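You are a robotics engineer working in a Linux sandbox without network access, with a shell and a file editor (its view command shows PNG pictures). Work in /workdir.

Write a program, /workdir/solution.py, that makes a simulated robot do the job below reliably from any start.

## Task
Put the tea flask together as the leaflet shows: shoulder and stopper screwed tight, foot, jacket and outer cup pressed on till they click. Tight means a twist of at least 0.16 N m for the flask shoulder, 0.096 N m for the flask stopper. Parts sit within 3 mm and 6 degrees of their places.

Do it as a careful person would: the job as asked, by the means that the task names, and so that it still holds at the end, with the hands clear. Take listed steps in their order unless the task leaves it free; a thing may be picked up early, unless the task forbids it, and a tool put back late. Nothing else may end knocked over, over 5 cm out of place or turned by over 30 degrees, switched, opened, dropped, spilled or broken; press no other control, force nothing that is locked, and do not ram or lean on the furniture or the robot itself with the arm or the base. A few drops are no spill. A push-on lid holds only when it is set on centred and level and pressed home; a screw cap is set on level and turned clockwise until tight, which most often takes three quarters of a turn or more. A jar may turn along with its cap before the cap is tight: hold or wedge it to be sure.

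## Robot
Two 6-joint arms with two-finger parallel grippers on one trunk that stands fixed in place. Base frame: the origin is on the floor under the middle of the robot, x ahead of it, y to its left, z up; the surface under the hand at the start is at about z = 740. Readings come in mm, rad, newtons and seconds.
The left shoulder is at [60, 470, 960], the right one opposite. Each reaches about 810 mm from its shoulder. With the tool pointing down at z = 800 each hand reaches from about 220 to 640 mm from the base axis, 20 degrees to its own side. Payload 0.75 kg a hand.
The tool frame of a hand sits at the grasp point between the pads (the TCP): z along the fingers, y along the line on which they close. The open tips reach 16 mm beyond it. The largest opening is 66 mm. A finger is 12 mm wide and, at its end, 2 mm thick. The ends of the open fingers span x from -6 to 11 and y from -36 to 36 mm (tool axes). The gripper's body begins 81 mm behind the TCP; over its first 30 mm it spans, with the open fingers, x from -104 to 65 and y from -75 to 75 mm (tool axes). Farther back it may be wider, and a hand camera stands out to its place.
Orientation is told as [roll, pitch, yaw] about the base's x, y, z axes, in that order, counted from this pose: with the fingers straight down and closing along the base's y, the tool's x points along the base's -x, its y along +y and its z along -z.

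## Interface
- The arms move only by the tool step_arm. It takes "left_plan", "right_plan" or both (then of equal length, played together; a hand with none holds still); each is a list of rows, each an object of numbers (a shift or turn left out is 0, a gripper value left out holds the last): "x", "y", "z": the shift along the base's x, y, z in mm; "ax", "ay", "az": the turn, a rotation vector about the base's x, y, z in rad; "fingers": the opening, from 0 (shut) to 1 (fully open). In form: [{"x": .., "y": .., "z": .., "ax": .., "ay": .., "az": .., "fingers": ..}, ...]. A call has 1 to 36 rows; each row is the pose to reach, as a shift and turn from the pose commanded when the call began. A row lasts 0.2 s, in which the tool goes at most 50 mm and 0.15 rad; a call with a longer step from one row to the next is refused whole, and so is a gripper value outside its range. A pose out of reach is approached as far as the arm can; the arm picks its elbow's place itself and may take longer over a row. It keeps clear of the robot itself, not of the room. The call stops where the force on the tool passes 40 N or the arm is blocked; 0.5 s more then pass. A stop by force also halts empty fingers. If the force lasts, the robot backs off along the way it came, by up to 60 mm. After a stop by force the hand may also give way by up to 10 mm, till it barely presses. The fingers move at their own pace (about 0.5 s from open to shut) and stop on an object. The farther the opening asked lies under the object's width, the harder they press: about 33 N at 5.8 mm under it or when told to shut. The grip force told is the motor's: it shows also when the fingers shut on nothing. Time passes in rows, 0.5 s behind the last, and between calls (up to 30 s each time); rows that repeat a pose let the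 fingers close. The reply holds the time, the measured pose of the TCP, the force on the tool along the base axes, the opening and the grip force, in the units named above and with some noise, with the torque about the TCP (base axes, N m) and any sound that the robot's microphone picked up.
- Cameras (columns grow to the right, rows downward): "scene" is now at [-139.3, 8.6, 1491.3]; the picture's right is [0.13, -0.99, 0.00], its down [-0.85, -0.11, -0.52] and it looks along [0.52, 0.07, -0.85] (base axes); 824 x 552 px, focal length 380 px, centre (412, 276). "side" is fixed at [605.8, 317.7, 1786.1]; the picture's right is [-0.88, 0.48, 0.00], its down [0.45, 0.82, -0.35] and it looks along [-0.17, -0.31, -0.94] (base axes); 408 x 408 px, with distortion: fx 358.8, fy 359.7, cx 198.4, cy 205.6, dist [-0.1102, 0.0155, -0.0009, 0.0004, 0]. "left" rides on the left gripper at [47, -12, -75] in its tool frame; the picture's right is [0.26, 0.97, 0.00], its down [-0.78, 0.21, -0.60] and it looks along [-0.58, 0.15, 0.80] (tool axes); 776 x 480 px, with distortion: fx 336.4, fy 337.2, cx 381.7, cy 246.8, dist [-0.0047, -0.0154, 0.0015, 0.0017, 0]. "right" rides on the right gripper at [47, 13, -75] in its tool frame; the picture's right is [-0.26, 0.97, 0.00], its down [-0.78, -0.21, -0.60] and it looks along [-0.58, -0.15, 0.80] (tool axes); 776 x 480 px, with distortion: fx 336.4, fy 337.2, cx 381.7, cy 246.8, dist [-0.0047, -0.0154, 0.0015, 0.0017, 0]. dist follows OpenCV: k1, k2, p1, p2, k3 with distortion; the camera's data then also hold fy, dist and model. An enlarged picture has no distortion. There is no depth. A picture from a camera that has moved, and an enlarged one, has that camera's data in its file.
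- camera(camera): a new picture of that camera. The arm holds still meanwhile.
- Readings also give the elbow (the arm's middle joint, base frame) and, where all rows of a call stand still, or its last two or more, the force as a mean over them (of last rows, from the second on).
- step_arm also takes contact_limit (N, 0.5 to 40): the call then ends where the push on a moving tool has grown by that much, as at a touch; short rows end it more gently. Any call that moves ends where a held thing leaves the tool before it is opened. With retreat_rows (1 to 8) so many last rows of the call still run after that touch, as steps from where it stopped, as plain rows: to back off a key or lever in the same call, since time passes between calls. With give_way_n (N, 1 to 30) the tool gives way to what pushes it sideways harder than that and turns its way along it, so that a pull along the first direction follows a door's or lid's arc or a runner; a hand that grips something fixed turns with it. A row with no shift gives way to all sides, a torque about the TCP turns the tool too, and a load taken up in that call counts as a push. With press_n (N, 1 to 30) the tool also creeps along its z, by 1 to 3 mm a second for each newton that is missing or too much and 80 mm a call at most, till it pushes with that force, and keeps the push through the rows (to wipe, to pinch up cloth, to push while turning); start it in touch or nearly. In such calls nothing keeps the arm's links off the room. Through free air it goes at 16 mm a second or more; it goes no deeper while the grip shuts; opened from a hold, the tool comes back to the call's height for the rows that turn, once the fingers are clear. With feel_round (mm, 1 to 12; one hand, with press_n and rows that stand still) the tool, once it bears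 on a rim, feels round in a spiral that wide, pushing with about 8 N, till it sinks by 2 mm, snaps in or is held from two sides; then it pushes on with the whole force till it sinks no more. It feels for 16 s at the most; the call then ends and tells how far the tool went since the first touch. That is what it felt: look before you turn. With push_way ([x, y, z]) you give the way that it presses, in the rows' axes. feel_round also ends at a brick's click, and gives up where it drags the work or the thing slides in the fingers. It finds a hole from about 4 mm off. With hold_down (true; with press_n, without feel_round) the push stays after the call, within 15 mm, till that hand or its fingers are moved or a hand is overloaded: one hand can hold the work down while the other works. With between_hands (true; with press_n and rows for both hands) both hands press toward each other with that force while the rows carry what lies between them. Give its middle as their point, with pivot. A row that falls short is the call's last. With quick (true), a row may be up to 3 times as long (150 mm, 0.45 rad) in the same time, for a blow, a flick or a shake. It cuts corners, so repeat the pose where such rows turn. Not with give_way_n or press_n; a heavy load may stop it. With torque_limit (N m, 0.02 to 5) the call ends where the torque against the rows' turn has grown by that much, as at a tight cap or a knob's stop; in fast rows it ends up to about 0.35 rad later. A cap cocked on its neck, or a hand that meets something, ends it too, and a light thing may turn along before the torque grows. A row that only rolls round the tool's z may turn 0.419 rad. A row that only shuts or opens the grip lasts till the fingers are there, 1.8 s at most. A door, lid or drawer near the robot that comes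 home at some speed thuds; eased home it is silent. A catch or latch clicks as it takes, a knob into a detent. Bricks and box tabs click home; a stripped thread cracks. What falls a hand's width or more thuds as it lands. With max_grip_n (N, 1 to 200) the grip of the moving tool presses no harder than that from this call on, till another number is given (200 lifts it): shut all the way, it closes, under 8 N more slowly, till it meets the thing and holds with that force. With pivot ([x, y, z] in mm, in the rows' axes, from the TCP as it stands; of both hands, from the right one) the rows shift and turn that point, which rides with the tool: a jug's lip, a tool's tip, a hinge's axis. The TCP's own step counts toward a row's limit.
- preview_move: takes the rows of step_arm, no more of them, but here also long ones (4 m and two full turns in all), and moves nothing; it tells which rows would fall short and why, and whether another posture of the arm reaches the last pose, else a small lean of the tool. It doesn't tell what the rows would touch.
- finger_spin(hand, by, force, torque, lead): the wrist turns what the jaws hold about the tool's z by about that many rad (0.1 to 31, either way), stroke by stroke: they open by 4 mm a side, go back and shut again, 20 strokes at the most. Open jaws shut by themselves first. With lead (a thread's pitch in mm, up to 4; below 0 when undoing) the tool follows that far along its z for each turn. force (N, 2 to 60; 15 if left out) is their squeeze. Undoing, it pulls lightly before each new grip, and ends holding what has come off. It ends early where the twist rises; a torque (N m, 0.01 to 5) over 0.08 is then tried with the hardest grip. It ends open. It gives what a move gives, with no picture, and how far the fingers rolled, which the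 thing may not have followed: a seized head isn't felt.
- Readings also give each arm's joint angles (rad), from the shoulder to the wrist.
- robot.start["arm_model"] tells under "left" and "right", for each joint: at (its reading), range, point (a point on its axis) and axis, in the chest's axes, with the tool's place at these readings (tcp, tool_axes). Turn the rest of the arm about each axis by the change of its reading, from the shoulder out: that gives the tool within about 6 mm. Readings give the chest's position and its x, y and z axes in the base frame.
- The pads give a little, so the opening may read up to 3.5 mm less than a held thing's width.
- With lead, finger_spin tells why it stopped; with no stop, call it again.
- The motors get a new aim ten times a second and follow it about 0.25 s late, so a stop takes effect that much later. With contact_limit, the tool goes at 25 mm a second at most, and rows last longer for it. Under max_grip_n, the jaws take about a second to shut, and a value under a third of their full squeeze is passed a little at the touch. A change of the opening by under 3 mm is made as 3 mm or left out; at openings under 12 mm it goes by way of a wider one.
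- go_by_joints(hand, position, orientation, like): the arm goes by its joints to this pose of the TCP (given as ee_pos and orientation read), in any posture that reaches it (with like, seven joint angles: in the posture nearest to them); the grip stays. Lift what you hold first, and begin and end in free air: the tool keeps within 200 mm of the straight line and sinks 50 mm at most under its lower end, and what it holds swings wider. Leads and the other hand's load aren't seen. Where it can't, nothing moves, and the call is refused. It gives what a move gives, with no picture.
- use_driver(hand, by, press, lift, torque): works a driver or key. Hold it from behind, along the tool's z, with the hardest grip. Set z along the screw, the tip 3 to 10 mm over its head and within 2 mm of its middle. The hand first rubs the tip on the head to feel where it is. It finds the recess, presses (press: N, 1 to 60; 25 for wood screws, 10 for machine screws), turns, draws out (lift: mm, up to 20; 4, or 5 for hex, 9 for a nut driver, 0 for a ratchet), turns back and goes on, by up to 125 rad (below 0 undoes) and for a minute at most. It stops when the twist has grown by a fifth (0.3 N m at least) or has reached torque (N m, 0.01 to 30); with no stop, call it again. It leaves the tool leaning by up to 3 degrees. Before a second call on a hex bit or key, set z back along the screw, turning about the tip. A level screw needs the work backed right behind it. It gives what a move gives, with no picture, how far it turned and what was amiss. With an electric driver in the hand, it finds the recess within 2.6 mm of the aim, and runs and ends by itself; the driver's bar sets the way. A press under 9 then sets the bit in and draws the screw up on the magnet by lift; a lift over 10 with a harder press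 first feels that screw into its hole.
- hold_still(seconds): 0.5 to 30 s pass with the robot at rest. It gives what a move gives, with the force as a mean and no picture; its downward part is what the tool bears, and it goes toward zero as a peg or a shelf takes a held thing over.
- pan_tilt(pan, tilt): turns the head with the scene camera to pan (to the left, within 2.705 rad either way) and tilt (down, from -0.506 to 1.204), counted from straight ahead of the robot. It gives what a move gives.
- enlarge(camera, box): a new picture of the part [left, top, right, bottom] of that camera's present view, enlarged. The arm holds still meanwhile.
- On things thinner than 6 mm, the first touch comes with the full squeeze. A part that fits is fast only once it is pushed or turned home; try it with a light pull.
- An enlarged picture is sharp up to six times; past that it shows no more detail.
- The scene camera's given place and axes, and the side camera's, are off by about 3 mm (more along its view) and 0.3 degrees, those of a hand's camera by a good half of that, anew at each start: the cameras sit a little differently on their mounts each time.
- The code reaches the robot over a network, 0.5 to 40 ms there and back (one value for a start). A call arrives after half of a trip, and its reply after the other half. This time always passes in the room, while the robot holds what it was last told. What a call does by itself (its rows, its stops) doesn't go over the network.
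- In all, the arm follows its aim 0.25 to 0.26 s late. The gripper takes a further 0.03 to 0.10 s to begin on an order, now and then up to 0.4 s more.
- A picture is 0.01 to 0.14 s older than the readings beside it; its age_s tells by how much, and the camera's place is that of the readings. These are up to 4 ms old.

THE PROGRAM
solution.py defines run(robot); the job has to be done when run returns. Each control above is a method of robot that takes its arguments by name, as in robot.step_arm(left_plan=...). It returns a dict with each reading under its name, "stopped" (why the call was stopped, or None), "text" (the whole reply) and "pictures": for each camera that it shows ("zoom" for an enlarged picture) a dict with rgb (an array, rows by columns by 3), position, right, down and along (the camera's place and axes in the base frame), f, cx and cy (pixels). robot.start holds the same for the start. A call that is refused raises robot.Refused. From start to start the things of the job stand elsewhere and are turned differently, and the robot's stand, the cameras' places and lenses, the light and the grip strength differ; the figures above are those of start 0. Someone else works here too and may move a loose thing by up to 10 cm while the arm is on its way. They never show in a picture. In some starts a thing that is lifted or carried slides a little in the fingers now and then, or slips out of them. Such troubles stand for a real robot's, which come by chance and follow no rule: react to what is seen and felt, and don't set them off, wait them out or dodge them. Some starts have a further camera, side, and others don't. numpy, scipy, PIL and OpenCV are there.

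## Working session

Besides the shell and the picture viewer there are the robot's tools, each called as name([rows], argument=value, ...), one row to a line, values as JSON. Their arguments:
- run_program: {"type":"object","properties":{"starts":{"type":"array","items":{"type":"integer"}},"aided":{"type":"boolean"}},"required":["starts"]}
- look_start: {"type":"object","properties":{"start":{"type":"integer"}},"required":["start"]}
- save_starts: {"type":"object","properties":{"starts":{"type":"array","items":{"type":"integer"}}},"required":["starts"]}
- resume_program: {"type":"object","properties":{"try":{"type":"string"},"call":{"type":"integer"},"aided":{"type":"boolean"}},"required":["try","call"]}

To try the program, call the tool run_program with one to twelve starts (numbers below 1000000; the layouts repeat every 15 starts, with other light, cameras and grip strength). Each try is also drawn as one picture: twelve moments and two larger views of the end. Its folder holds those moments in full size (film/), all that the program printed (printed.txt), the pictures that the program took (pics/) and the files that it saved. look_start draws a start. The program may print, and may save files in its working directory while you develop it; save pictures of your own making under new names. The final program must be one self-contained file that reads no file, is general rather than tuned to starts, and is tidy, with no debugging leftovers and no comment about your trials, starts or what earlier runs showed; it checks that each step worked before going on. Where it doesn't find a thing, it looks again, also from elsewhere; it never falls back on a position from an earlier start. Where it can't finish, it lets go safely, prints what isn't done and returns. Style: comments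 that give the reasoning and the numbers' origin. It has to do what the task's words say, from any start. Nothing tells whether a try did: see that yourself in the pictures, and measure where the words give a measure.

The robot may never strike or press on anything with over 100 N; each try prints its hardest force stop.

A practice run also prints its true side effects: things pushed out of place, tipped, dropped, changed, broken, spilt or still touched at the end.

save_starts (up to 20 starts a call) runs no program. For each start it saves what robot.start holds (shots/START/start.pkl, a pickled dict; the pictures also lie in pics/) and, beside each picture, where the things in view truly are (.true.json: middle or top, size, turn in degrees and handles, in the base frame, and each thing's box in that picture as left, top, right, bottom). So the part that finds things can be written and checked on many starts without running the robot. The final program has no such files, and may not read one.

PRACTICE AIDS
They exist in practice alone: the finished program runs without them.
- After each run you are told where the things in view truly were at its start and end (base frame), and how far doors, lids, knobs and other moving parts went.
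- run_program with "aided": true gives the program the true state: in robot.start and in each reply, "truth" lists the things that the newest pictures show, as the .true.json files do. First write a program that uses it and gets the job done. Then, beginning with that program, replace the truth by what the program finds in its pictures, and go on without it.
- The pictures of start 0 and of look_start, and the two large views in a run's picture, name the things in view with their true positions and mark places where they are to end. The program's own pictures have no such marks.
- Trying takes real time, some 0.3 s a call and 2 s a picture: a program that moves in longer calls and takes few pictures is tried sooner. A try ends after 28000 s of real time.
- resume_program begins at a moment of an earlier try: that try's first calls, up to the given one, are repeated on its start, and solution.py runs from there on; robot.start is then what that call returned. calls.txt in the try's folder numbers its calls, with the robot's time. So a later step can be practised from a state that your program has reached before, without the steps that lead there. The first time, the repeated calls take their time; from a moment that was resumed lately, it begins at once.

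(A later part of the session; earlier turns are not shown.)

```bash
cd /workdir/runs && for n in 0 5 11 14; do echo "== $n"; grep -E "TROUBLE|!!|seated|landed (sh|st|in)" 025_start$n/printed.txt | uniq | sed 's/size.*tilt/tilt/' | cut -c1-140 | awk '!/TROUBLE/ || !seen[$3 $4 $5 $6 $7]++' | grep -v -E "snap|seated. (foot|cushion|loop|outer|jacket)"; done
```

```text
== 0
232 seated? liner 0.89 0.65 0.10 False TRUE [351.0, 90.0, 855.0] tilt 0 yaw -16.0 z [770.0, 940.0]
424 seated? gasket 1.19 16.49 7.59 False TRUE [353.0, 91.0, 942.0] tilt 7 yaw -136.0 z [934.0, 949.0]
451   !! step_arm [] stopped in row 3 (left hand): the force on the tool passed its limit at 40 N (the readings are from after the stop); th
451 TROUBLE gasket the left arm was stopped: stopped in row 3 (left hand): the force on the tool passed its limit at 40 N (the readings are 
471 seated? gasket 10.07 12.13 4.37 False TRUE [353.0, 92.0, 925.0] tilt 0 yaw -136.0 z [920.0, 930.0]
494   !! step_arm [] stopped in row 3 (left hand): the force on the tool passed its limit at 42 N (the readings are from after the stop); th
514 seated? gasket 1.08 0.09 0.79 False TRUE [353.0, 92.0, 925.0] tilt 0 yaw -136.0 z [920.0, 930.0]
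557 landed strainer -0.61 TRUE [354.0, 90.0, 924.0] tilt 2 yaw 90.0 z [896.0, 951.0]
561 seated? strainer 1.57 -1.34 0.55 False TRUE [354.0, 91.0, 922.0] tilt 0 yaw 89.0 z [895.0, 949.0]
601 landed shoulder 5.98 TRUE [353.0, 91.0, 939.0] tilt 0 yaw 115.0 z [912.0, 966.0]
704 seated? shoulder 0.44 -0.05 1.38 True TRUE [351.0, 91.0, 933.0] tilt 0 yaw -65.0 z [906.0, 960.0]
770 landed stopper 7.50 TRUE [352.0, 90.0, 970.0] tilt 1 yaw 74.0 z [957.0, 983.0]
870 seated? stopper 0.95 1.12 3.27 True TRUE [350.0, 89.0, 964.0] tilt 0 yaw -107.0 z [951.0, 977.0]
938 landed inner cup -0.05 TRUE [351.0, 88.0, 958.0] tilt 0 yaw 170.0 z [935.0, 982.0]
942 seated? inner cup 0.44 -0.27 0.11 False TRUE [350.0, 89.0, 958.0] tilt 0 yaw 170.0 z [935.0, 982.0]
== 5
181 TROUBLE liner the liner is not where it was
251 seated? liner 0.73 1.03 0.70 False TRUE [339.0, 139.0, 855.0] tilt 1 yaw 106.0 z [770.0, 941.0]
435 TROUBLE loop the loop does not sit as it should
563 seated? gasket 0.53 15.65 5.48 False TRUE [339.0, 139.0, 941.0] tilt 6 yaw 76.0 z [933.0, 949.0]
595 seated? gasket 0.77 0.10 0.41 False TRUE [338.0, 140.0, 925.0] tilt 0 yaw 76.0 z [920.0, 930.0]
637 landed strainer 0.18 TRUE [339.0, 139.0, 923.0] tilt 2 yaw -102.0 z [895.0, 951.0]
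641 seated? strainer 1.19 -1.39 1.01 False TRUE [339.0, 140.0, 922.0] tilt 0 yaw -103.0 z [895.0, 949.0]
677 landed shoulder 5.86 TRUE [340.0, 141.0, 939.0] tilt 1 yaw -131.0 z [912.0, 967.0]
778 seated? shoulder 0.28 -0.33 1.27 True TRUE [336.0, 141.0, 933.0] tilt 0 yaw 49.0 z [906.0, 960.0]
853 landed stopper 7.22 TRUE [337.0, 142.0, 970.0] tilt 1 yaw -132.0 z [957.0, 983.0]
953 seated? stopper 0.58 1.41 2.94 True TRUE [336.0, 146.0, 964.0] tilt 0 yaw 43.0 z [951.0, 977.0]
1028 landed inner cup 0.12 TRUE [336.0, 145.0, 958.0] tilt 0 yaw 30.0 z [935.0, 982.0]
1032 seated? inner cup 0.82 -0.03 0.41 False TRUE [336.0, 145.0, 958.0] tilt 0 yaw 30.0 z [935.0, 982.0]
== 11
60   !! step_arm [] stopped in row 7 (left hand): the held thing left the tool; the commanded pose is now the measured one
60 TROUBLE boot the left arm was stopped: stopped in row 7 (left hand): the held thing left the tool; the commanded pose is now the measured
271 seated? liner 0.82 0.70 0.45 False TRUE [379.0, 134.0, 855.0] tilt 0 yaw 31.0 z [770.0, 940.0]
429 TROUBLE loop the loop is not where it was
563 seated? gasket 0.41 16.75 8.89 False TRUE [375.0, 149.0, 942.0] tilt 9 yaw 62.0 z [932.0, 951.0]
591   !! step_arm [] stopped in row 5 (left hand): the force on the tool passed its limit at 40 N (the readings are from after the stop); th
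591 TROUBLE gasket the left arm was stopped: stopped in row 5 (left hand): the force on the tool passed its limit at 40 N (the readings are 
611 seated? gasket 1.77 10.25 6.29 False TRUE [375.0, 149.0, 925.0] tilt 0 yaw 62.0 z [920.0, 930.0]
642 seated? gasket 0.57 0.12 0.53 False TRUE [375.0, 149.0, 925.0] tilt 0 yaw 62.0 z [920.0, 930.0]
718 landed strainer -1.03 TRUE [376.0, 148.0, 922.0] tilt 0 yaw -96.0 z [895.0, 949.0]
722 seated? strainer 1.04 -0.40 1.56 False TRUE [375.0, 149.0, 922.0] tilt 0 yaw -96.0 z [895.0, 949.0]
768 landed shoulder 4.38 TRUE [376.0, 148.0, 939.0] tilt 1 yaw 180.0 z [912.0, 967.0]
868 seated? shoulder 0.41 0.21 1.32 True TRUE [373.0, 148.0, 933.0] tilt 0 yaw 0.0 z [906.0, 960.0]
932 landed stopper 7.51 TRUE [373.0, 147.0, 970.0] tilt 0 yaw -113.0 z [957.0, 983.0]
1028 seated? stopper 0.65 1.27 3.59 True TRUE [373.0, 147.0, 964.0] tilt 0 yaw 95.0 z [951.0, 977.0]
1107 landed inner cup 0.11 TRUE [372.0, 147.0, 958.0] tilt 0 yaw 13.0 z [935.0, 982.0]
1111 seated? inner cup 0.97 -0.03 0.28 False TRUE [372.0, 147.0, 958.0] tilt 0 yaw 13.0 z [935.0, 982.0]
== 14
140 TROUBLE cushion the cushion is not where it was
253 seated? liner 0.58 2.87 4.91 False TRUE [342.0, 114.0, 857.0] tilt 5 yaw 25.0 z [770.0, 944.0]
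272 seated? liner 0.56 1.04 1.43 False TRUE [345.0, 106.0, 855.0] tilt 2 yaw 25.0 z [770.0, 941.0]
416 TROUBLE jacket the jacket does not come in line
466 TROUBLE jacket the jacket cannot be made out at the flask
```

```bash
cd /workdir/runs && grep -E "turn |holding" 025_start0/printed.txt | sed 's/  */ /g; s/\.00//g' | cut -c1-150
```

```text
615 holding 57.40 [ 2.68 3.20 -0.50]
617 turn -1.35 -0.39 [347.72 94.43 959.81] [-1.48 1.04 3.71] 0.04 0.03 [353.0, 91.0, 939.0] size t 0 yaw 101.0 z [912.0, 966.0]
619 turn -1.11 -0.48 [347.74 94.83 959.64] [-3.57 3.91 2.25] 0.05 0.02 [353.0, 91.0, 939.0] size lt 0 yaw 86.0 z [912.0, 966.0]
621 turn -0.86 -0.54 [348.11 95.14 959.62] [-2.54 3.64 2.46] 0.06 0 [353.0, 91.0, 939.0] size lt 0 yaw 72.0 z [912.0, 966.0]
623 turn -0.61 -0.50 [348.42 95.44 959.45] [-4 5.47 2.06] 0.03 -0.02 [353.0, 91.0, 938.0] size lt 0 yaw 58.0 z [912.0, 965.0]
625 turn -0.35 -0.10 [348.82 95.72 959.25] [-0.18 1.20 5.75] 0.06 0.01 [354.0, 90.0, 938.0] size lt 0 yaw 43.0 z [911.0, 965.0]
627 turn -0.11 -0.75 [349.12 95.91 959.16] [-3.48 5.57 1.45] 0.03 -0.01 [354.0, 90.0, 938.0] size lt 0 yaw 30.0 z [911.0, 965.0]
629 turn 0.15 -0.45 [349.23 96.20 958.59] [-1.66 3.05 3.90] 0.06 -0.02 [354.0, 90.0, 938.0] size lt 0 yaw 15.0 z [911.0, 965.0]
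631 turn 0.40 -0.34 [349.42 96.41 958.48] [-2.04 4.24 2.30] 0.07 0 [353.0, 90.0, 938.0] size ilt 0 yaw 1.0 z [911.0, 965.0]
633 turn 0.64 -0.55 [349.70 96.53 958.28] [-0.17 2.37 4.42] 0.06 -0.03 [353.0, 90.0, 938.0] size t 0 yaw -13.0 z [911.0, 964.0]
635 turn 0.89 -0.56 [350.01 96.50 958.38] [-0.52 2.69 1.26] 0.03 -0.03 [353.0, 90.0, 937.0] size t 0 yaw -28.0 z [911.0, 964.0]
637 turn 1.15 -0.10 [350.20 96.42 958.18] [0.13 1.43 4.22] 0.05 -0.01 [352.0, 91.0, 937.0] size t 0 yaw -42.0 z [910.0, 964.0]
639 turn 1.40 -0.20 [350.19 96.41 958.07] [-1.81 3.21 0.99] 0.01 0 [352.0, 91.0, 937.0] size t 0 yaw -57.0 z [910.0, 964.0]
641 turn 1.64 -0.50 [350.01 96.22 957.99] [-1.21 1.72 1.04] 0.07 -0.06 [352.0, 91.0, 937.0] size t 0 yaw -71.0 z [910.0, 964.0]
643 turn 1.90 -0.38 [349.81 96.02 957.88] [-0.59 1.80 1.04] 0.05 -0.03 [351.0, 91.0, 937.0] size t 0 yaw -85.0 z [910.0, 964.0]
645 turn 2.15 -0.44 [349.69 95.55 957.38] [-1.13 1.62 1.50] 0.06 0 [351.0, 92.0, 937.0] size 0 yaw -100.0 z [910.0, 964.0]
647 turn 2.40 -0.40 [349.40 95.34 957.29] [-2.35 2.81 1.05] 0 -0.03 [351.0, 92.0, 937.0] size 1 yaw -114.0 z [910.0, 964.0]
649 turn 2.65 -0.22 [349.60 95.02 957.37] [ 0.34 -1.43 2.27] 0.08 -0.04 [351.0, 92.0, 937.0] size 0 yaw -128.0 z [910.0, 964.0]
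656 turn -2.59 -0.66 [348.68 95.16 955.67] [-0.24 -1.37 1.16] 0.03 0.01 [352.0, 92.0, 936.0] size 0 yaw -142.0 z [909.0, 963.0]
658 turn -2.33 -0.36 [348.68 95.17 955.58] [ 0.09 -2.15 2.62] 0.03 0.02 [352.0, 92.0, 936.0] size 0 yaw -157.0 z [909.0, 963.0]
660 turn -2.09 -0.61 [348.68 95.18 955.37] [-0.31 -1.07 1.03] 0.05 -0.02 [352.0, 92.0, 936.0] size 0 yaw -171.0 z [909.0, 963.0]
662 turn -1.84 -0.49 [348.70 95.36 955.29] [-0.91 0.27 0.42] 0.04 0.01 [352.0, 91.0, 936.0] size t 0 yaw 175.0 z [909.0, 963.0]
664 turn -1.59 -0.47 [348.68 95.35 955.08] [-0.64 0.51 0.17] 0.06 0 [352.0, 91.0, 936.0] size t 0 yaw 160.0 z [909.0, 963.0]
666 turn -1.34 -0.50 [348.90 95.35 954.80] [ 2.25 -3.76 9.62] 0 -0.03 [352.0, 91.0, 935.0] size t 0 yaw 146.0 z [908.0, 962.0]
668 turn -1.08 -0.25 [348.89 95.34 954.79] [-0.83 0.94 0.31] 0.07 -0.03 [353.0, 91.0, 935.0] size t 0 yaw 131.0 z [908.0, 962.0]
670 turn -0.84 -0.59 [348.90 95.34 954.51] [-1.19 1.58 -0.15] 0.07 -0.02 [353.0, 91.0, 935.0] size t 0 yaw 117.0 z [908.0, 962.0]
672 turn -0.58 -0.41 [348.98 95.36 954.29] [-0.20 -0.01 4.33] 0.07 -0.01 [353.0, 91.0, 935.0] size t 0 yaw 103.0 z [908.0, 962.0]
674 turn -0.33 -0.34 [349.06 95.35 954.18] [-0.56 0.59 1.12] 0.04 -0.02 [353.0, 91.0, 935.0] size lt 0 yaw 89.0 z [908.0, 962.0]
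676 turn -0.09 -0.58 [349.15 95.47 953.98] [-0.27 0.55 0.06] 0.08 -0.02 [353.0, 91.0, 935.0] size lt 0 yaw 74.0 z [908.0, 962.0]
678 turn 0.17 -0.43 [349.07 95.27 954.17] [-0.20 0.42 0.22] 0.08 0 [353.0, 91.0, 935.0] size lt 0 yaw 60.0 z [908.0, 961.0]
680 turn 0.41 -0.51 [349.06 95.37 953.97] [-0.88 1.69 0.14] 0.07 -0.04 [353.0, 91.0, 934.0] size lt 0 yaw 46.0 z [907.0, 961.0]
682 turn 0.67 -0.35 [349.08 95.37 953.79] [ 0.07 -0.65 -0.01] 0.01 -0.01 [352.0, 91.0, 934.0] size lt 0 yaw 31.0 z [907.0, 961.0]
684 turn 0.91 -0.55 [349.34 95.58 953.38] [-2.42 2.06 0.44] 0.07 -0.02 [352.0, 91.0, 934.0] size lt 0 yaw 17.0 z [907.0, 961.0]
686 turn 1.17 -0.31 [349.34 95.57 953.28] [ 0.97 -1.36 -0.08] 0.08 -0.04 [352.0, 91.0, 934.0] size ilt 0 yaw 3.0 z [907.0, 961.0]
688 turn 1.41 -0.63 [349.33 95.60 953.18] [-0.35 -0.56 0.08] 0.09 -0.03 [352.0, 91.0, 934.0] size t 0 yaw -11.0 z [907.0, 961.0]
690 turn 1.66 -0.47 [349.36 95.57 953] [-1.32 0.93 -0.11] 0.07 -0.04 [352.0, 91.0, 934.0] size t 0 yaw -26.0 z [907.0, 961.0]
692 turn 1.91 -0.71 [348.95 95.38 952.79] [-0.51 -1.58 0.55] 0.06 -0.04 [352.0, 91.0, 933.0] size t 0 yaw -40.0 z [906.0, 960.0]
694 turn 2.15 -1.35 [348.86 95.39 952.68] [-0.64 -0.87 0.31] 0.23 -0.19 [352.0, 91.0, 933.0] size t 0 yaw -54.0 z [906.0, 960.0]
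696 turn 2.39 -1.98 [348.85 95.28 952.57] [-0.46 -0.15 1.72] 0.51 -0.40 [352.0, 91.0, 933.0] size t 0 yaw -66.0 z [906.0, 960.0]
780 holding 57.40 [ 3.05 3.51 -1.03]
782 turn -1.33 -0.34 [346.69 91.29 981.68] [ 3.18 -4.70 8.34] 0.02 0.06 [352.0, 89.0, 970.0] size lt 0 yaw 59.0 z [957.0, 983.0]
784 turn -1.08 -0.18 [346.71 91.16 981.59] [ 2.23 -4.25 4.55] 0.04 -0.02 [353.0, 89.0, 970.0] size lt 0 yaw 45.0 z [956.0, 983.0]
786 turn -0.84 -0.68 [346.69 90.97 981.44] [ 1.82 -2.94 2.40] 0.05 -0.07 [353.0, 88.0, 969.0] size lt 0 yaw 31.0 z [956.0, 983.0]
788 turn -0.59 -0.52 [346.60 90.86 981.35] [ 0.72 -2.46 0.27] 0.02 -0.06 [353.0, 88.0, 969.0] size lt 0 yaw 16.0 z [956.0, 983.0]
790 turn -0.33 -0.34 [346.50 90.86 981.14] [ 0.29 -1.33 0.10] 0.04 -0.06 [352.0, 88.0, 969.0] size ilt 0 yaw 2.0 z [956.0, 982.0]
792 turn -0.09 -0.79 [346.30 90.98 981.04] [-1.29 0.62 -0.78] 0.04 -0.03 [352.0, 88.0, 969.0] size t 0 yaw -12.0 z [956.0, 982.0]
794 turn 0.17 -0.30 [346.47 90.68 980.74] [ 2.23 -3.56 6.89] 0.04 0 [352.0, 88.0, 969.0] size t 0 yaw -27.0 z [956.0, 982.0]
796 turn 0.42 -0.23 [346.59 90.76 980.56] [ 1.96 -2.89 6.73] 0.06 0.04 [352.0, 88.0, 969.0] size t 0 yaw -41.0 z [955.0, 982.0]
798 turn 0.67 -0.32 [346.77 90.78 980.33] [ 3.20 -4.47 8.19] -0.01 0.03 [352.0, 88.0, 969.0] size t 0 yaw -55.0 z [955.0, 982.0]
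800 turn 0.92 -0.14 [346.96 90.99 980.34] [-1.09 -0.14 -1.65] 0.02 -0.02 [352.0, 88.0, 968.0] size t 0 yaw -70.0 z [955.0, 982.0]
802 turn 1.17 -0.29 [347.38 91.13 980.07] [ 3.43 -5.05 6.29] 0.04 0.02 [352.0, 88.0, 968.0] size t 0 yaw -84.0 z [955.0, 981.0]
804 turn 1.41 -0.50 [346.91 91.36 980.01] [-3.13 2.39 -2.37] 0 0.03 [352.0, 88.0, 968.0] size t 1 yaw -98.0 z [955.0, 981.0]
806 turn 1.67 -0.07 [347.07 91.16 979.86] [ 0.69 -1.65 2.97] 0.02 -0.03 [352.0, 88.0, 968.0] size 1 yaw -113.0 z [955.0, 981.0]
808 turn 1.92 -0.38 [346.88 91.08 979.84] [-0.12 -0.86 -1.43] 0.05 -0.04 [351.0, 88.0, 968.0] size 1 yaw -127.0 z [955.0, 981.0]
810 turn 2.17 -0.38 [346.48 90.77 979.84] [-0.98 -0.20 -1.56] 0.02 -0.08 [351.0, 88.0, 968.0] size 1 yaw -141.0 z [954.0, 981.0]
812 turn 2.42 -0.35 [346.17 90.48 979.62] [ 0.50 -2.11 -0.49] 0.06 -0.08 [351.0, 88.0, 968.0] size 1 yaw -156.0 z [954.0, 981.0]
814 turn 2.67 -0.35 [345.76 90.22 979.88] [ 0.40 -2.82 -0.61] 0.05 -0.04 [350.0, 88.0, 968.0] size 1 yaw -170.0 z [954.0, 981.0]
821 turn -2.58 -0.27 [346.27 93.19 977.21] [-1.99 2.02 0.03] 0.05 -0.02 [352.0, 89.0, 967.0] size t 1 yaw 176.0 z [954.0, 981.0]
823 turn -2.33 -0.51 [346.66 93.41 977.15] [-2.35 3.42 -0.17] 0.03 -0.02 [351.0, 89.0, 967.0] size t 1 yaw 162.0 z [954.0, 980.0]
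825 turn -2.08 -0.33 [346.77 93.38 977.07] [-2.60 3.48 0.23] 0.03 -0.04 [351.0, 89.0, 967.0] size t 1 yaw 147.0 z [954.0, 980.0]
827 turn -1.83 -0.41 [346.75 93.39 977.03] [-2.35 3.47 0.01] 0.06 -0.07 [351.0, 89.0, 967.0] size t 1 yaw 133.0 z [953.0, 980.0]
829 turn -1.58 -0.26 [346.55 93.20 976.93] [-2.22 3.88 0.08] 0.04 -0.07 [350.0, 89.0, 967.0] size t 1 yaw 119.0 z [953.0, 980.0]
831 turn -1.32 -0.09 [346.60 92.82 977.01] [-1.32 1.08 -0.34] 0.06 -0.01 [350.0, 90.0, 966.0] size t 1 yaw 104.0 z [953.0, 980.0]
833 turn -1.08 -0.34 [346.70 92.29 976.89] [ 1.08 -2.35 -0.08] 0.02 -0.01 [350.0, 89.0, 966.0] size lt 1 yaw 90.0 z [953.0, 980.0]
835 turn -0.83 -0.35 [346.47 91.61 976.61] [ 2.57 -4.25 2.60] 0.01 -0.02 [350.0, 89.0, 966.0] size lt 1 yaw 76.0 z [953.0, 979.0]
837 turn -0.58 -0.23 [345.86 91.34 976.58] [-0.68 -1.24 0.44] 0.05 0 [349.0, 90.0, 966.0] size lt 0 yaw 61.0 z [953.0, 979.0]
839 turn -0.33 -0.33 [345.64 91.07 976.11] [ 2.33 -5.49 5.40] 0.02 0.01 [349.0, 90.0, 966.0] size lt 0 yaw 47.0 z [952.0, 979.0]
841 turn -0.08 -0.37 [345.07 91.15 975.64] [-1.22 -0.45 -0.01] 0.04 -0.05 [349.0, 90.0, 965.0] size lt 0 yaw 33.0 z [952.0, 978.0]
843 turn 0.17 -0.35 [344.87 90.84 975.56] [ 1.87 -4.61 2.58] 0.05 0.01 [349.0, 90.0, 965.0] size lt 0 yaw 18.0 z [952.0, 978.0]
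845 turn 0.42 -0.31 [344.78 90.75 975.36] [-0.67 -2.76 0.90] 0.06 -0.05 [350.0, 90.0, 965.0] size ilt 0 yaw 4.0 z [952.0, 978.0]
847 turn 0.67 -0.23 [344.79 90.92 975.38] [-2.63 -0.54 0.24] 0.04 -0.06 [350.0, 91.0, 965.0] size t 1 yaw -11.0 z [952.0, 978.0]
849 turn 0.93 -0.09 [344.96 90.93 975.35] [-0.36 -2.07 0.33] 0.02 0.01 [351.0, 90.0, 965.0] size t 1 yaw -25.0 z [952.0, 979.0]
851 turn 1.17 -0.13 [345.26 90.83 975.25] [ 1.52 -4.65 2.52] 0.03 -0.03 [352.0, 90.0, 965.0] size t 1 yaw -39.0 z [952.0, 979.0]
853 turn 1.42 -0.36 [345.38 90.93 975.27] [-2.37 0.37 0.72] 0.07 -0.03 [352.0, 90.0, 965.0] size t 1 yaw -53.0 z [951.0, 979.0]
855 turn 1.67 -0.44 [345.45 90.95 975.14] [-0.71 -0.33 2.36] 0.05 -0.08 [353.0, 89.0, 965.0] size t 2 yaw -68.0 z [951.0, 979.0]
857 turn 1.92 -0.49 [345.38 91.13 975.19] [-0.25 -1.06 4.22] 0.05 -0.16 [353.0, 89.0, 965.0] size t 2 yaw -82.0 z [951.0, 979.0]
859 turn 2.17 -0.63 [345.44 91.16 975.13] [ 0.54 -1.67 2.51] 0.16 -0.26 [353.0, 89.0, 965.0] size t 2 yaw -96.0 z [951.0, 978.0]
861 turn 2.38 -2.68 [344.77 91.59 975.15] [-3.90 2.48 0.05] 0.69 -0.59 [352.0, 89.0, 965.0] size 1 yaw -107.0 z [951.0, 978.0]
```

```bash
cd /workdir/runs && awk '$1>=424 && $1<=514' 025_start0/printed.txt | grep -v miss | sed 's/size.*tilt/tilt/; s/  */ /g' | cut -c1-190; echo; awk '$1>=572 && $1<=595' 025_start5/printed.txt | grep -E "press|lower" | sed 's/  */ /g' | cut -c1-100; for n in 5 11; do grep -E "turn " 025_start$n/printed.txt | sed 's/\[[^]]*\]//g' | awk '$5>0.11{printf "%s:%s/%s ", $1,$5,$6}'; echo; done
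```

```text
424 inspect gasket flask [-0.53 -0.02] host [-0.36 -0.07] loose [-1.20 0.31 0.34] [2.73 2.85 0.03] cam [ 0.32 -0.02 0.16] [ 0.15 0.31 -0.09] [0.99 0.79 0.99 0.85] [118 324 115 456]
424 seated? gasket 1.19 16.49 7.59 False TRUE [353.0, 91.0, 942.0] tilt 7 yaw -136.0 z [934.0, 949.0]
427 sight left gasket [ 2.78 -0.91 -0.29] [-0.42 -0.54 1.43] support 0.88
429 sight left gasket [-0.13 0.15 -0.45] [-0.14 -0.09 -0.02] support 0.83
432 sight left gasket [ 0.01 0.31 -0.20] [-0.07 -0.02 -0.21] support 0.82
433 lower 2.00 [-0.33 -0.08 0.19] [ 1.25 -1.49 2.94]
434 lower 4.50 [-0.73 0.03 -0.37] [ 1.32 -1.52 3.11]
435 lower 7.00 [-0.64 0.13 0.73] [ 1.36 -1.42 4.08]
436 lower 9.50 [-0.48 -0.32 2.02] [ 1.47 -1.65 6.29]
437 lower 12.00 [-0.60 -0.10 1.92] [ 2.50 -3.03 8.31]
439 press 4 [-0.52 0.01 -0.01] [ 0.35 -0.29 6.46] [-0.15 -0.01 -0.02]
440 press 8 [-0.55 0.34 -2.96] [-0.27 0.31 7.05] [-0.07 -0.05 -0.01]
441 press 8 [-1.06 0.66 -4.95] [ 1.45 -2.10 8.85] [ 0.15 0.13 -0.02]
442 press 8 [-1.29 0.70 -7.34] [ 0.76 -1.75 8.93] [ 0.15 0.11 -0.01]
443 press 8 [ -1.40 0.90 -10.10] [ 1.69 -2.25 9.13] [0.14 0.08 0.00]
444 press 8 [ -1.44 1.04 -12.31] [ 1.85 -2.41 9.90] [0.09 0.08 0.00]
445 press 8 [ -1.05 0.45 -12.42] [ 1.92 -3.00 12.98] [0.09 0.04 0.00]
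446 press 12 [ -0.84 0.04 -12.62] [ 1.56 -2.19 19.60] [0.02 0.10 0.01]
447 press 16 [ -0.94 0.13 -12.62] [ 2.60 -2.42 22.21] [-0.01 -0.04 0.00]
448 press 20 [ -1.04 0.24 -12.73] [-0.19 0.54 26.12] [-0.36 -0.33 0.01]
449 press 24 [ -1.05 0.14 -12.73] [ 1.91 -1.83 29.28] [-0.17 -0.09 -0.03]
450 press 28 [ -1.16 0.05 -12.85] [ 4.11 -4.55 36.04] [-0.07 -0.06 -0.02]
451 !! step_arm [] stopped in row 3 (left hand): the force on the tool passed its limit at 40 N (the readings are from after the stop); the commanded pose is now the measured one
451 TROUBLE gasket the left arm was stopped: stopped in row 3 (left hand): the force on the tool passed its limit at 40 N (the readings are from after the stop); the commanded pose is now th
467 flask [ 0.31 -0.03] [0.19 0.02] [0.88 0.90]
471 inspect gasket flask [-0.20 -0.04] host [-0.37 -0.06] loose [-10.69 -1.41 -4.34] [-2.88 -1.72 0.09] cam [-5.57 1.24 -0.52] [ 0.89 -0.15 0.40] [0.63 0.86 0.79 0.84] [ 86 261 132 467]
471 seated? gasket 10.07 12.13 4.37 False TRUE [353.0, 92.0, 925.0] tilt 0 yaw -136.0 z [920.0, 930.0]
475 sight left gasket [-4.69 11.04 2.68] [-3.94 -2.60 1.32] support 0.72
477 sight left gasket [ 3.67 -1.25 0.18] [-0.07 0.88 0.01] support 0.60
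480 sight left gasket [ 0.36 -3.02 -0.85] [0.72 0.00 0.36] support 0.60
482 sight left gasket [ 1.33 -0.62 0.49] [ 0.03 0.46 -0.06] support 0.62
483 lower 2.00 [ 0.54 0.25 -0.77] [ 0.90 -1.43 3.02]
484 lower 4.50 [ 0.51 0.09 -0.03] [ 0.72 -1.62 2.99]
485 lower 7.00 [ 0.47 -0.05 0.98] [ 1.35 -2.42 7.14]
487 press 4 [ 0.47 0.14 -0.10] [-1.63 1.61 7.83] [-0.04 0.04 0.01]
488 press 8 [ 0.15 0.47 -0.32] [-0.93 0.19 12.77] [0.10 0.10 0.00]
489 press 12 [-0.13 0.56 -0.52] [ 1.38 -1.81 17.53] [ 0.22 0.28 -0.01]
490 press 16 [-0.34 0.65 -0.72] [ 1.73 -3.14 23.60] [0.36 0.30 0.01]
491 press 20 [-0.54 0.96 -0.83] [ 5.03 -6.41 32.44] [0.55 0.62 0.02]
492 press 24 [-0.89 1.40 -1.15] [ 4.47 -6.33 35.06] [ 0.32 0.41 -0.03]
493 press 28 [-0.90 1.42 -1.15] [ 2.90 -4.11 33.52] [0.37 0.35 0.02]
494 !! step_arm [] stopped in row 3 (left hand): the force on the tool passed its limit at 42 N (the readings are from after the stop); the commanded pose is now the measured one
494 TROUBLE gasket the left arm was stopped: stopped in row 3 (left hand): the force on the tool passed its limit at 42 N (the readings are from after the stop); the commanded pose is now th
510 flask [ 0.37 -0.08] [ 0.28 -0.03] [0.89 0.91]
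514 inspect gasket flask [-0.13 -0.10] host [-0.24 -0.03] loose [ 10.01 1.72 -12.02] [-1.94 -3.60 -0.05] cam [-4.07 -0.96 -1.02] [ 1.00 -0.42 0.94] [0.99 0.87 0.97 0.86] [ 50 257 97 468]
514 seated? gasket 1.08 0.09 0.79 False TRUE [353.0, 92.0, 925.0] tilt 0 yaw -136.0 z [920.0, 930.0]
514 seated? gasket 1.08 0.09 0.79 False TRUE [353.0, 92.0, 925.0] tilt 0 yaw -136.0 z [920.0, 930.0]
514 ==== checkpoint strainer sim 835.4 real 934 cpu 111

572 lower 2.00 [ 0.29 -0.31 0.62] [ 1.16 -1.55 3.25]
573 lower 4.50 [ 0.38 -0.51 1.14] [ 0.99 -1.61 3.93]
574 lower 7.00 [-0.11 0.33 0.82] [ 1.10 -1.82 4.63]
575 lower 9.50 [ 0.77 -0.29 2.69] [ 2.03 -2.52 9.30]
577 press 4 [-0.01 0.24 -0.24] [-0.10 -0.01 7.10] [0.01 0.02 0.03]
578 press 8 [-0.10 0.45 -2.30] [ 0.73 -0.44 8.35] [-0.15 -0.03 -0.02]
579 press 8 [-0.59 0.76 -4.72] [ 1.86 -2.28 9.77] [0.07 0.15 0.04]
580 press 8 [-0.49 1.06 -6.88] [ 1.72 -2.00 9.94] [0.10 0.14 0.04]
581 press 8 [-0.80 1.17 -8.78] [ 1.90 -1.92 10.13] [ 0.12 0.15 -0.01]
582 press 8 [ -0.83 1.00 -10.11] [ 0.83 -1.05 9.14] [0.10 0.16 0.01]
583 press 8 [ -0.51 0.97 -11.57] [ 1.66 -1.99 9.76] [0.12 0.16 0.00]
584 press 8 [ -0.93 0.90 -13.87] [ 1.42 -1.94 9.83] [0.09 0.15 0.02]
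585 press 8 [ -0.45 0.40 -14.34] [ 2.10 -2.53 12.86] [ 0.05 0.11 -0.01]
586 press 12 [ -0.45 0.81 -14.22] [ 2.82 -3.48 21.90] [0.07 0.18 0.01]
587 press 16 [ -0.33 0.92 -14.22] [ 2.05 -2.03 20.55] [-0.11 0.04 0.00]
588 press 20 [ -0.33 0.92 -14.22] [ 1.70 -2.35 27.13] [-0.12 -0.03 0.01]
589 press 24 [ -0.23 1.02 -14.22] [ 5.05 -4.91 34.35] [-0.08 0.20 -0.02]
590 press 28 [ -0.33 1.13 -14.21] [ 4.58 -5.04 36.36] [-0.06 0.09 0.00]
591 press 32 [ -0.33 1.13 -14.21] [ 1.59 -1.00 36.74] [-0.49 -0.26 -0.03]
768:0.21/-0.20 770:0.54/-0.43 941:0.20/-0.20 943:0.36/-0.29 945:0.65/-0.51 
836:0.12/-0.05 846:0.12/-0.04 858:0.25/-0.19 860:0.47/-0.42 1018:0.23/-0.11 1020:0.87/-0.69 
```

```bash
cd /workdir/dev && wc -l src/*.py && cat src/80_fit.py
```

```text
    82 src/10_geom.py
   128 src/20_shapes.py
   120 src/25_parts.py
   258 src/30_vision.py
   230 src/40_arm.py
   369 src/50_plan.py
    90 src/55_eyes.py
   164 src/60_survey.py
   276 src/70_handle.py
   205 src/80_fit.py
   142 src/90_job.py
  2064 total
# ----------------------------------------------------------------- fitting


class Fitter(Handler):
    """The left hand puts every part in. The right one lends it a view from the side, and holds
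    the flask while it screws."""

    def watch(self, height):
        """Brings the right hand's camera to look at the flask at that height, from nearly level,
        through the gap between its open fingers. Tells whether it had to move."""
        if self.watching is not None and abs(self.watching - height) < 45:
            return False
        arm, middle = self.right, self.bench.site + height * Z
        camera = self.eyes.mounts[arm.name][:3, 3]
        options = []
        for aside, lean, distance in itertools.product((0, 15, -15, 30, -30), (46, 38, 30, 22), (225, 260)):
            R = tool_axes(bearing(middle - arm.shoulder) + aside * DEG, lean * DEG)
            T = pose(middle - R @ (camera + distance * unit(TIP - camera)), R)
            options.append((0.1 * abs(aside) + 0.3 * (46 - lean) + 0.05 * distance, T))
        T = cheapest(options, lambda T: self.bench.rate(arm, [T], OPEN))[0]
        if T is None:
            raise Trouble('the right hand finds no place to look from')
        self.travel(arm, T)
        if arm.opening < OPEN - 3:
            arm.fingers(OPEN)
        self.watching = height
        return True

    def inspect(self, part, height, reach):
        """Measures the part, which may be `reach` mm off, and its host from two sides."""
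        bench, host = self.bench, self.bench[part.host]
        moved = self.watch(height)
        middle = bench.site + (height + 5) * Z
        wide = moved or reach > 25
        views = [self.eyes.from_hand(self.right, middle, 220 if wide else 160, *((8, 2.5 * DEG) if wide else (1.5, 0.4 * DEG))),
                 self.eyes.from_head(middle, 200)]
        flask, loose = self.flask(middle), part.body(reach / 2, min(reach / 3, 3 + reach / 10) * DEG)
        others = self.neighbours(middle, [part, *bench.built])
        search(views, [flask, loose], others, [(flask, views[0], sideways(views[0], 35 if wide else 6)),
                                               (loose, loose, reach * np.eye(3))])
        # The host has some play of its own; the liner, which stands on its pip, may lean.
        slid, lean = flask.offset()[:3], (2 * DEG, 2 * DEG, 0) if host.name == 'liner' else 0
        bodies = [Body(host.shapes, shifted(host.T, slid), (1, 1, 0.5), lean), loose]
        if len(bench.built) > 1:
            flask = self.flask(middle, host)
            flask.T = shifted(flask.T, slid)
            bodies.append(flask)
        fit(views, bodies, others, (4, 3, 2, 1.4, 1, 1))
        supports = np.array([[view.support(body, bodies + others) for body in (loose, flask)] for view in views])
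        show(f'inspect {part.name}', views, bodies, others)  #dbg
        log('inspect', part.name, 'flask', flask.offset()[:2], 'host', bodies[0].offset()[:2], 'loose', loose.offset()[:3], loose.offset()[3:] / DEG, 'cam', views[0].offset()[:3], views[0].offset()[3:] / DEG, supports[..., 0].ravel(), supports[..., 1].ravel().astype(int))  #dbg
        if supports[0, 0, 1] == 0 or (supports[..., 0] < 0.5)[supports[..., 1] > 20].any():
            if reach > 25:
                raise Trouble(f'the {part.name} cannot be made out at the flask')
            return self.inspect(part, height, 32)
        bench.slide_flask(flask.offset()[:3])
        host.T, part.T = shifted(bodies[0].T, -bodies[0].offset()[2] * Z), loose.T
        self.eyes.learn(self.right, views[0])
        if self.left.held:
            self.left.learn(part.T @ inv(self.left.grip))
            self.left.grip = inv(self.left.T) @ part.T

    def in_line(self, part, height):
        """The part's pose when upright at that height, with its base on its host's axis."""
        host = self.bench[part.host]
        up = min(TABLE + height - host.T[2, 3], host.height)
        return pose(np.r_[carried(host.T, up * Z)[:2], TABLE + height], turn_onto(part.axis, Z) @ part.T[:3, :3])

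    def line_up(self, part, height, tolerance):
        arm = self.left
        for attempt in range(9):
            goal = self.in_line(part, height)
            miss, tilt = part.T[:3, 3] - goal[:3, 3], angle_between(part.axis, Z)
            log('  line', height, miss, tilt / DEG, arm.force)  #dbg
            if norm(miss[:2]) < tolerance * (1 + attempt / 8) and abs(miss[2]) < 2 + tolerance and tilt < 1.5 * tolerance * DEG:
                return
            if abs(miss[2]) < 1.5:
                goal[2, 3] = part.T[2, 3]
            arm.home_in(goal @ inv(arm.grip), arm.grip[:3, 3], tolerance + 1.5 * Z, free_yaw=not part.wall)
            self.inspect(part, height, 5)
        raise Trouble(f'the {part.name} does not come in line')

    def enter(self, part):
        """Lowers the part through its narrowest entry. The clearance of about 1 mm is little more
        than the arm's play, so where the part lands on the rim it is lifted and lined up anew."""
        arm, gate = self.left, part.gates[-1]
        for _ in range(6):
            self.line_up(part, gate, 0.8)
            way, rim = part.excess, part.T[2, 3] - TABLE - gate + 3
            self.lower(arm, np.unique(np.r_[np.arange(rim - 1, min(rim + 7, way), 1.8), np.arange(way, rim + 7, -5),
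                                            way + np.array([2.5, 5, 7.5])]))
            self.inspect(part, (gate + part.seat) / 2, 5)
            log('landed', part.name, part.excess, true(part))  #dbg
            if part.entered or part.twist or 'cup' in part.name:
                return
            arm.slide(shifted(arm.T, 6 * Z))
            self.inspect(part, gate, 5)
        raise Trouble(f'the {part.name} does not go in')

    def offer(self, part):
        """Carries the part over the flask and lowers it in till it bears."""
        arm = self.left
        goal, hover = self.bench.mounting(part, arm.grip)[0], part.gates[0] + 15
        if goal is None:
            raise Trouble(f'the left hand has no room to put the {part.name} in')
        part.yaw = bearing(goal[:, 0])
        self.travel(arm, shifted(goal, hover * Z) @ inv(arm.grip))
        if not part.long:
            self.check_grip(arm)
        self.inspect(part, hover - 10, 24 if part.long else 18)
        self.line_up(part, hover, 6)
        for gate in part.gates[:-1]:
            self.line_up(part, gate, 2.0 if part.long else 1.3)
        self.enter(part)

    def press(self, arm, most, travel):
        """Pushes straight down, harder and harder, following the part as it goes in, till it
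        has gone that far or has clicked."""
        line = arm.tool(arm.aim)
        top, push, last = arm.T[2, 3], 0, arm.T[2, 3]
        for _ in range(30):
            if arm.T[2, 3] > last - 1:
                push += 4
            if push > most or 'snap' in arm.heard or top - arm.T[2, 3] > travel:
                break
            last = arm.T[2, 3]
            arm.bear(shifted(line, (last - line[2, 3]) * Z), push)
            log('  press', push, arm.T[:3, 3] - line[:3, 3], arm.force, arm.moment)  #dbg
        arm.bear(shifted(line, (arm.T[2, 3] - line[2, 3]) * Z), 1)

    def push_down(self, part):
        """Pushes a ring home with a fingertip on either side of what it goes over."""
        arm, R = self.left, tool_axes(VIEW_HEADING)
        way = max(part.excess + part.radius * norm(part.axis[:2]) + 4, 12)
        T = pose(self.in_line(part, part.seat + part.height + way)[:3, 3] - R @ TIP, R)
        opening = 2 * part.radius - 1.6 * part.wall
        self.close_in(arm, part, Grip(0, inv(part.T) @ T, opening - 18, 0))
        self.lower(arm, np.arange(2, way + 3, 2.5))
        self.press(arm, part.push, arm.T[2, 3] - T[2, 3] + way + 2)
        arm.slide(shifted(T, 15 * Z))
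        self.inspect(part, part.seat + 10, 5 + max(part.excess, 0))

    def straighten(self, part):
        """Sets a part upright that leans in its seat. The push keeps the flask from going along."""
        arm = self.left
        start, base, way = arm.T, part.T[:3, 3], turn_vector(turn_onto(part.axis, Z))
        for share in np.linspace(0, 1, int(norm(way) / (1.5 * DEG)) + 2):
            arm.bear(turned(start, turn(share * way), base), 12)
            log('  straighten', share, part.axis, arm.force)  #dbg

    def hold_flask(self):
        """The right hand takes the jacket from the side, under the loop."""
        grip = self.bench.plan_hold()
        if grip is None:
            raise Trouble('the right hand has no room to hold the flask')
        self.close_in(self.right, self.bench['jacket'], grip)
        self.right.fingers(0)
        log('holding', self.right.opening, self.right.force)  #dbg

    def screw(self, part):
        arm = self.left
        self.hold_flask()
        arm.held = None
        for stroke in range(6):
            while arm.aim[5] < HIGHEST[5] - 0.3:
                step = 0.25
                q = arm.solve(shifted(arm.tool(arm.aim), -3 * step / (2 * np.pi) * Z), arm.aim)
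                q[5] += step
                try:
                    arm.follow([arm.aim, q], touching=True)
                except Trouble as trouble:
                    log(trouble)
                log('  turn', arm.q[5], (arm.read - arm.order)[5] / DEG, arm.T[:3, 3], arm.force, arm.moment[2], self.robot.hold_still(seconds=0.5)['right_moment'][2], true(part)[5:30], true(part)[-30:])  #dbg
                if abs(arm.moment[2]) > 0.45:
                    break
            if abs(arm.moment[2]) > 0.45:
                break
            arm.fingers(part.width + 12)
            arm.swing([np.r_[arm.aim[:5], LOWEST[5] + 0.1]])
            arm.fingers(0)
        arm.fingers(part.width + 12)
        self.let_go(self.right, 40)
        part.fast = True

    def drive_home(self, part):
        """Screws or presses the part that has entered to its seat, and lets it go."""
        arm = self.left
        if part.twist:
            self.screw(part)
        elif part.click or (part.pinch and part.excess > 1.5):
            self.press(arm, part.push, part.excess + 3 * part.click)
            part.fast = part.fast or 'snap' in arm.heard
            self.inspect(part, part.seat + 10, 5)
            log('pressed', part.name, part.excess, true(part))  #dbg
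        self.let_go(arm, part.taken.depth + (20 if part.long else 0))
        self.inspect(part, part.seat + 10, 5 + max(part.excess, 0))

    def seated(self, part):
        """The task allows 3 mm and 6 degrees; the pictures are good to about 1 mm and 1 degree.
        A long part has to stand straighter than that, for others to go over it."""
        aside = norm((part.T - self.in_line(part, part.seat))[:2, 3])
        log('seated?', part.name, aside, part.excess, angle_between(part.axis, Z) / DEG, part.fast, true(part))  #dbg
        if part.twist and part.fast or 'cup' in part.name: return True  #dbg
        return (aside < 2.5 and abs(part.excess) < 2 and angle_between(part.axis, Z) < (2 if part.long else 5) * DEG
                and (part.fast or not (part.click or part.twist)))
```

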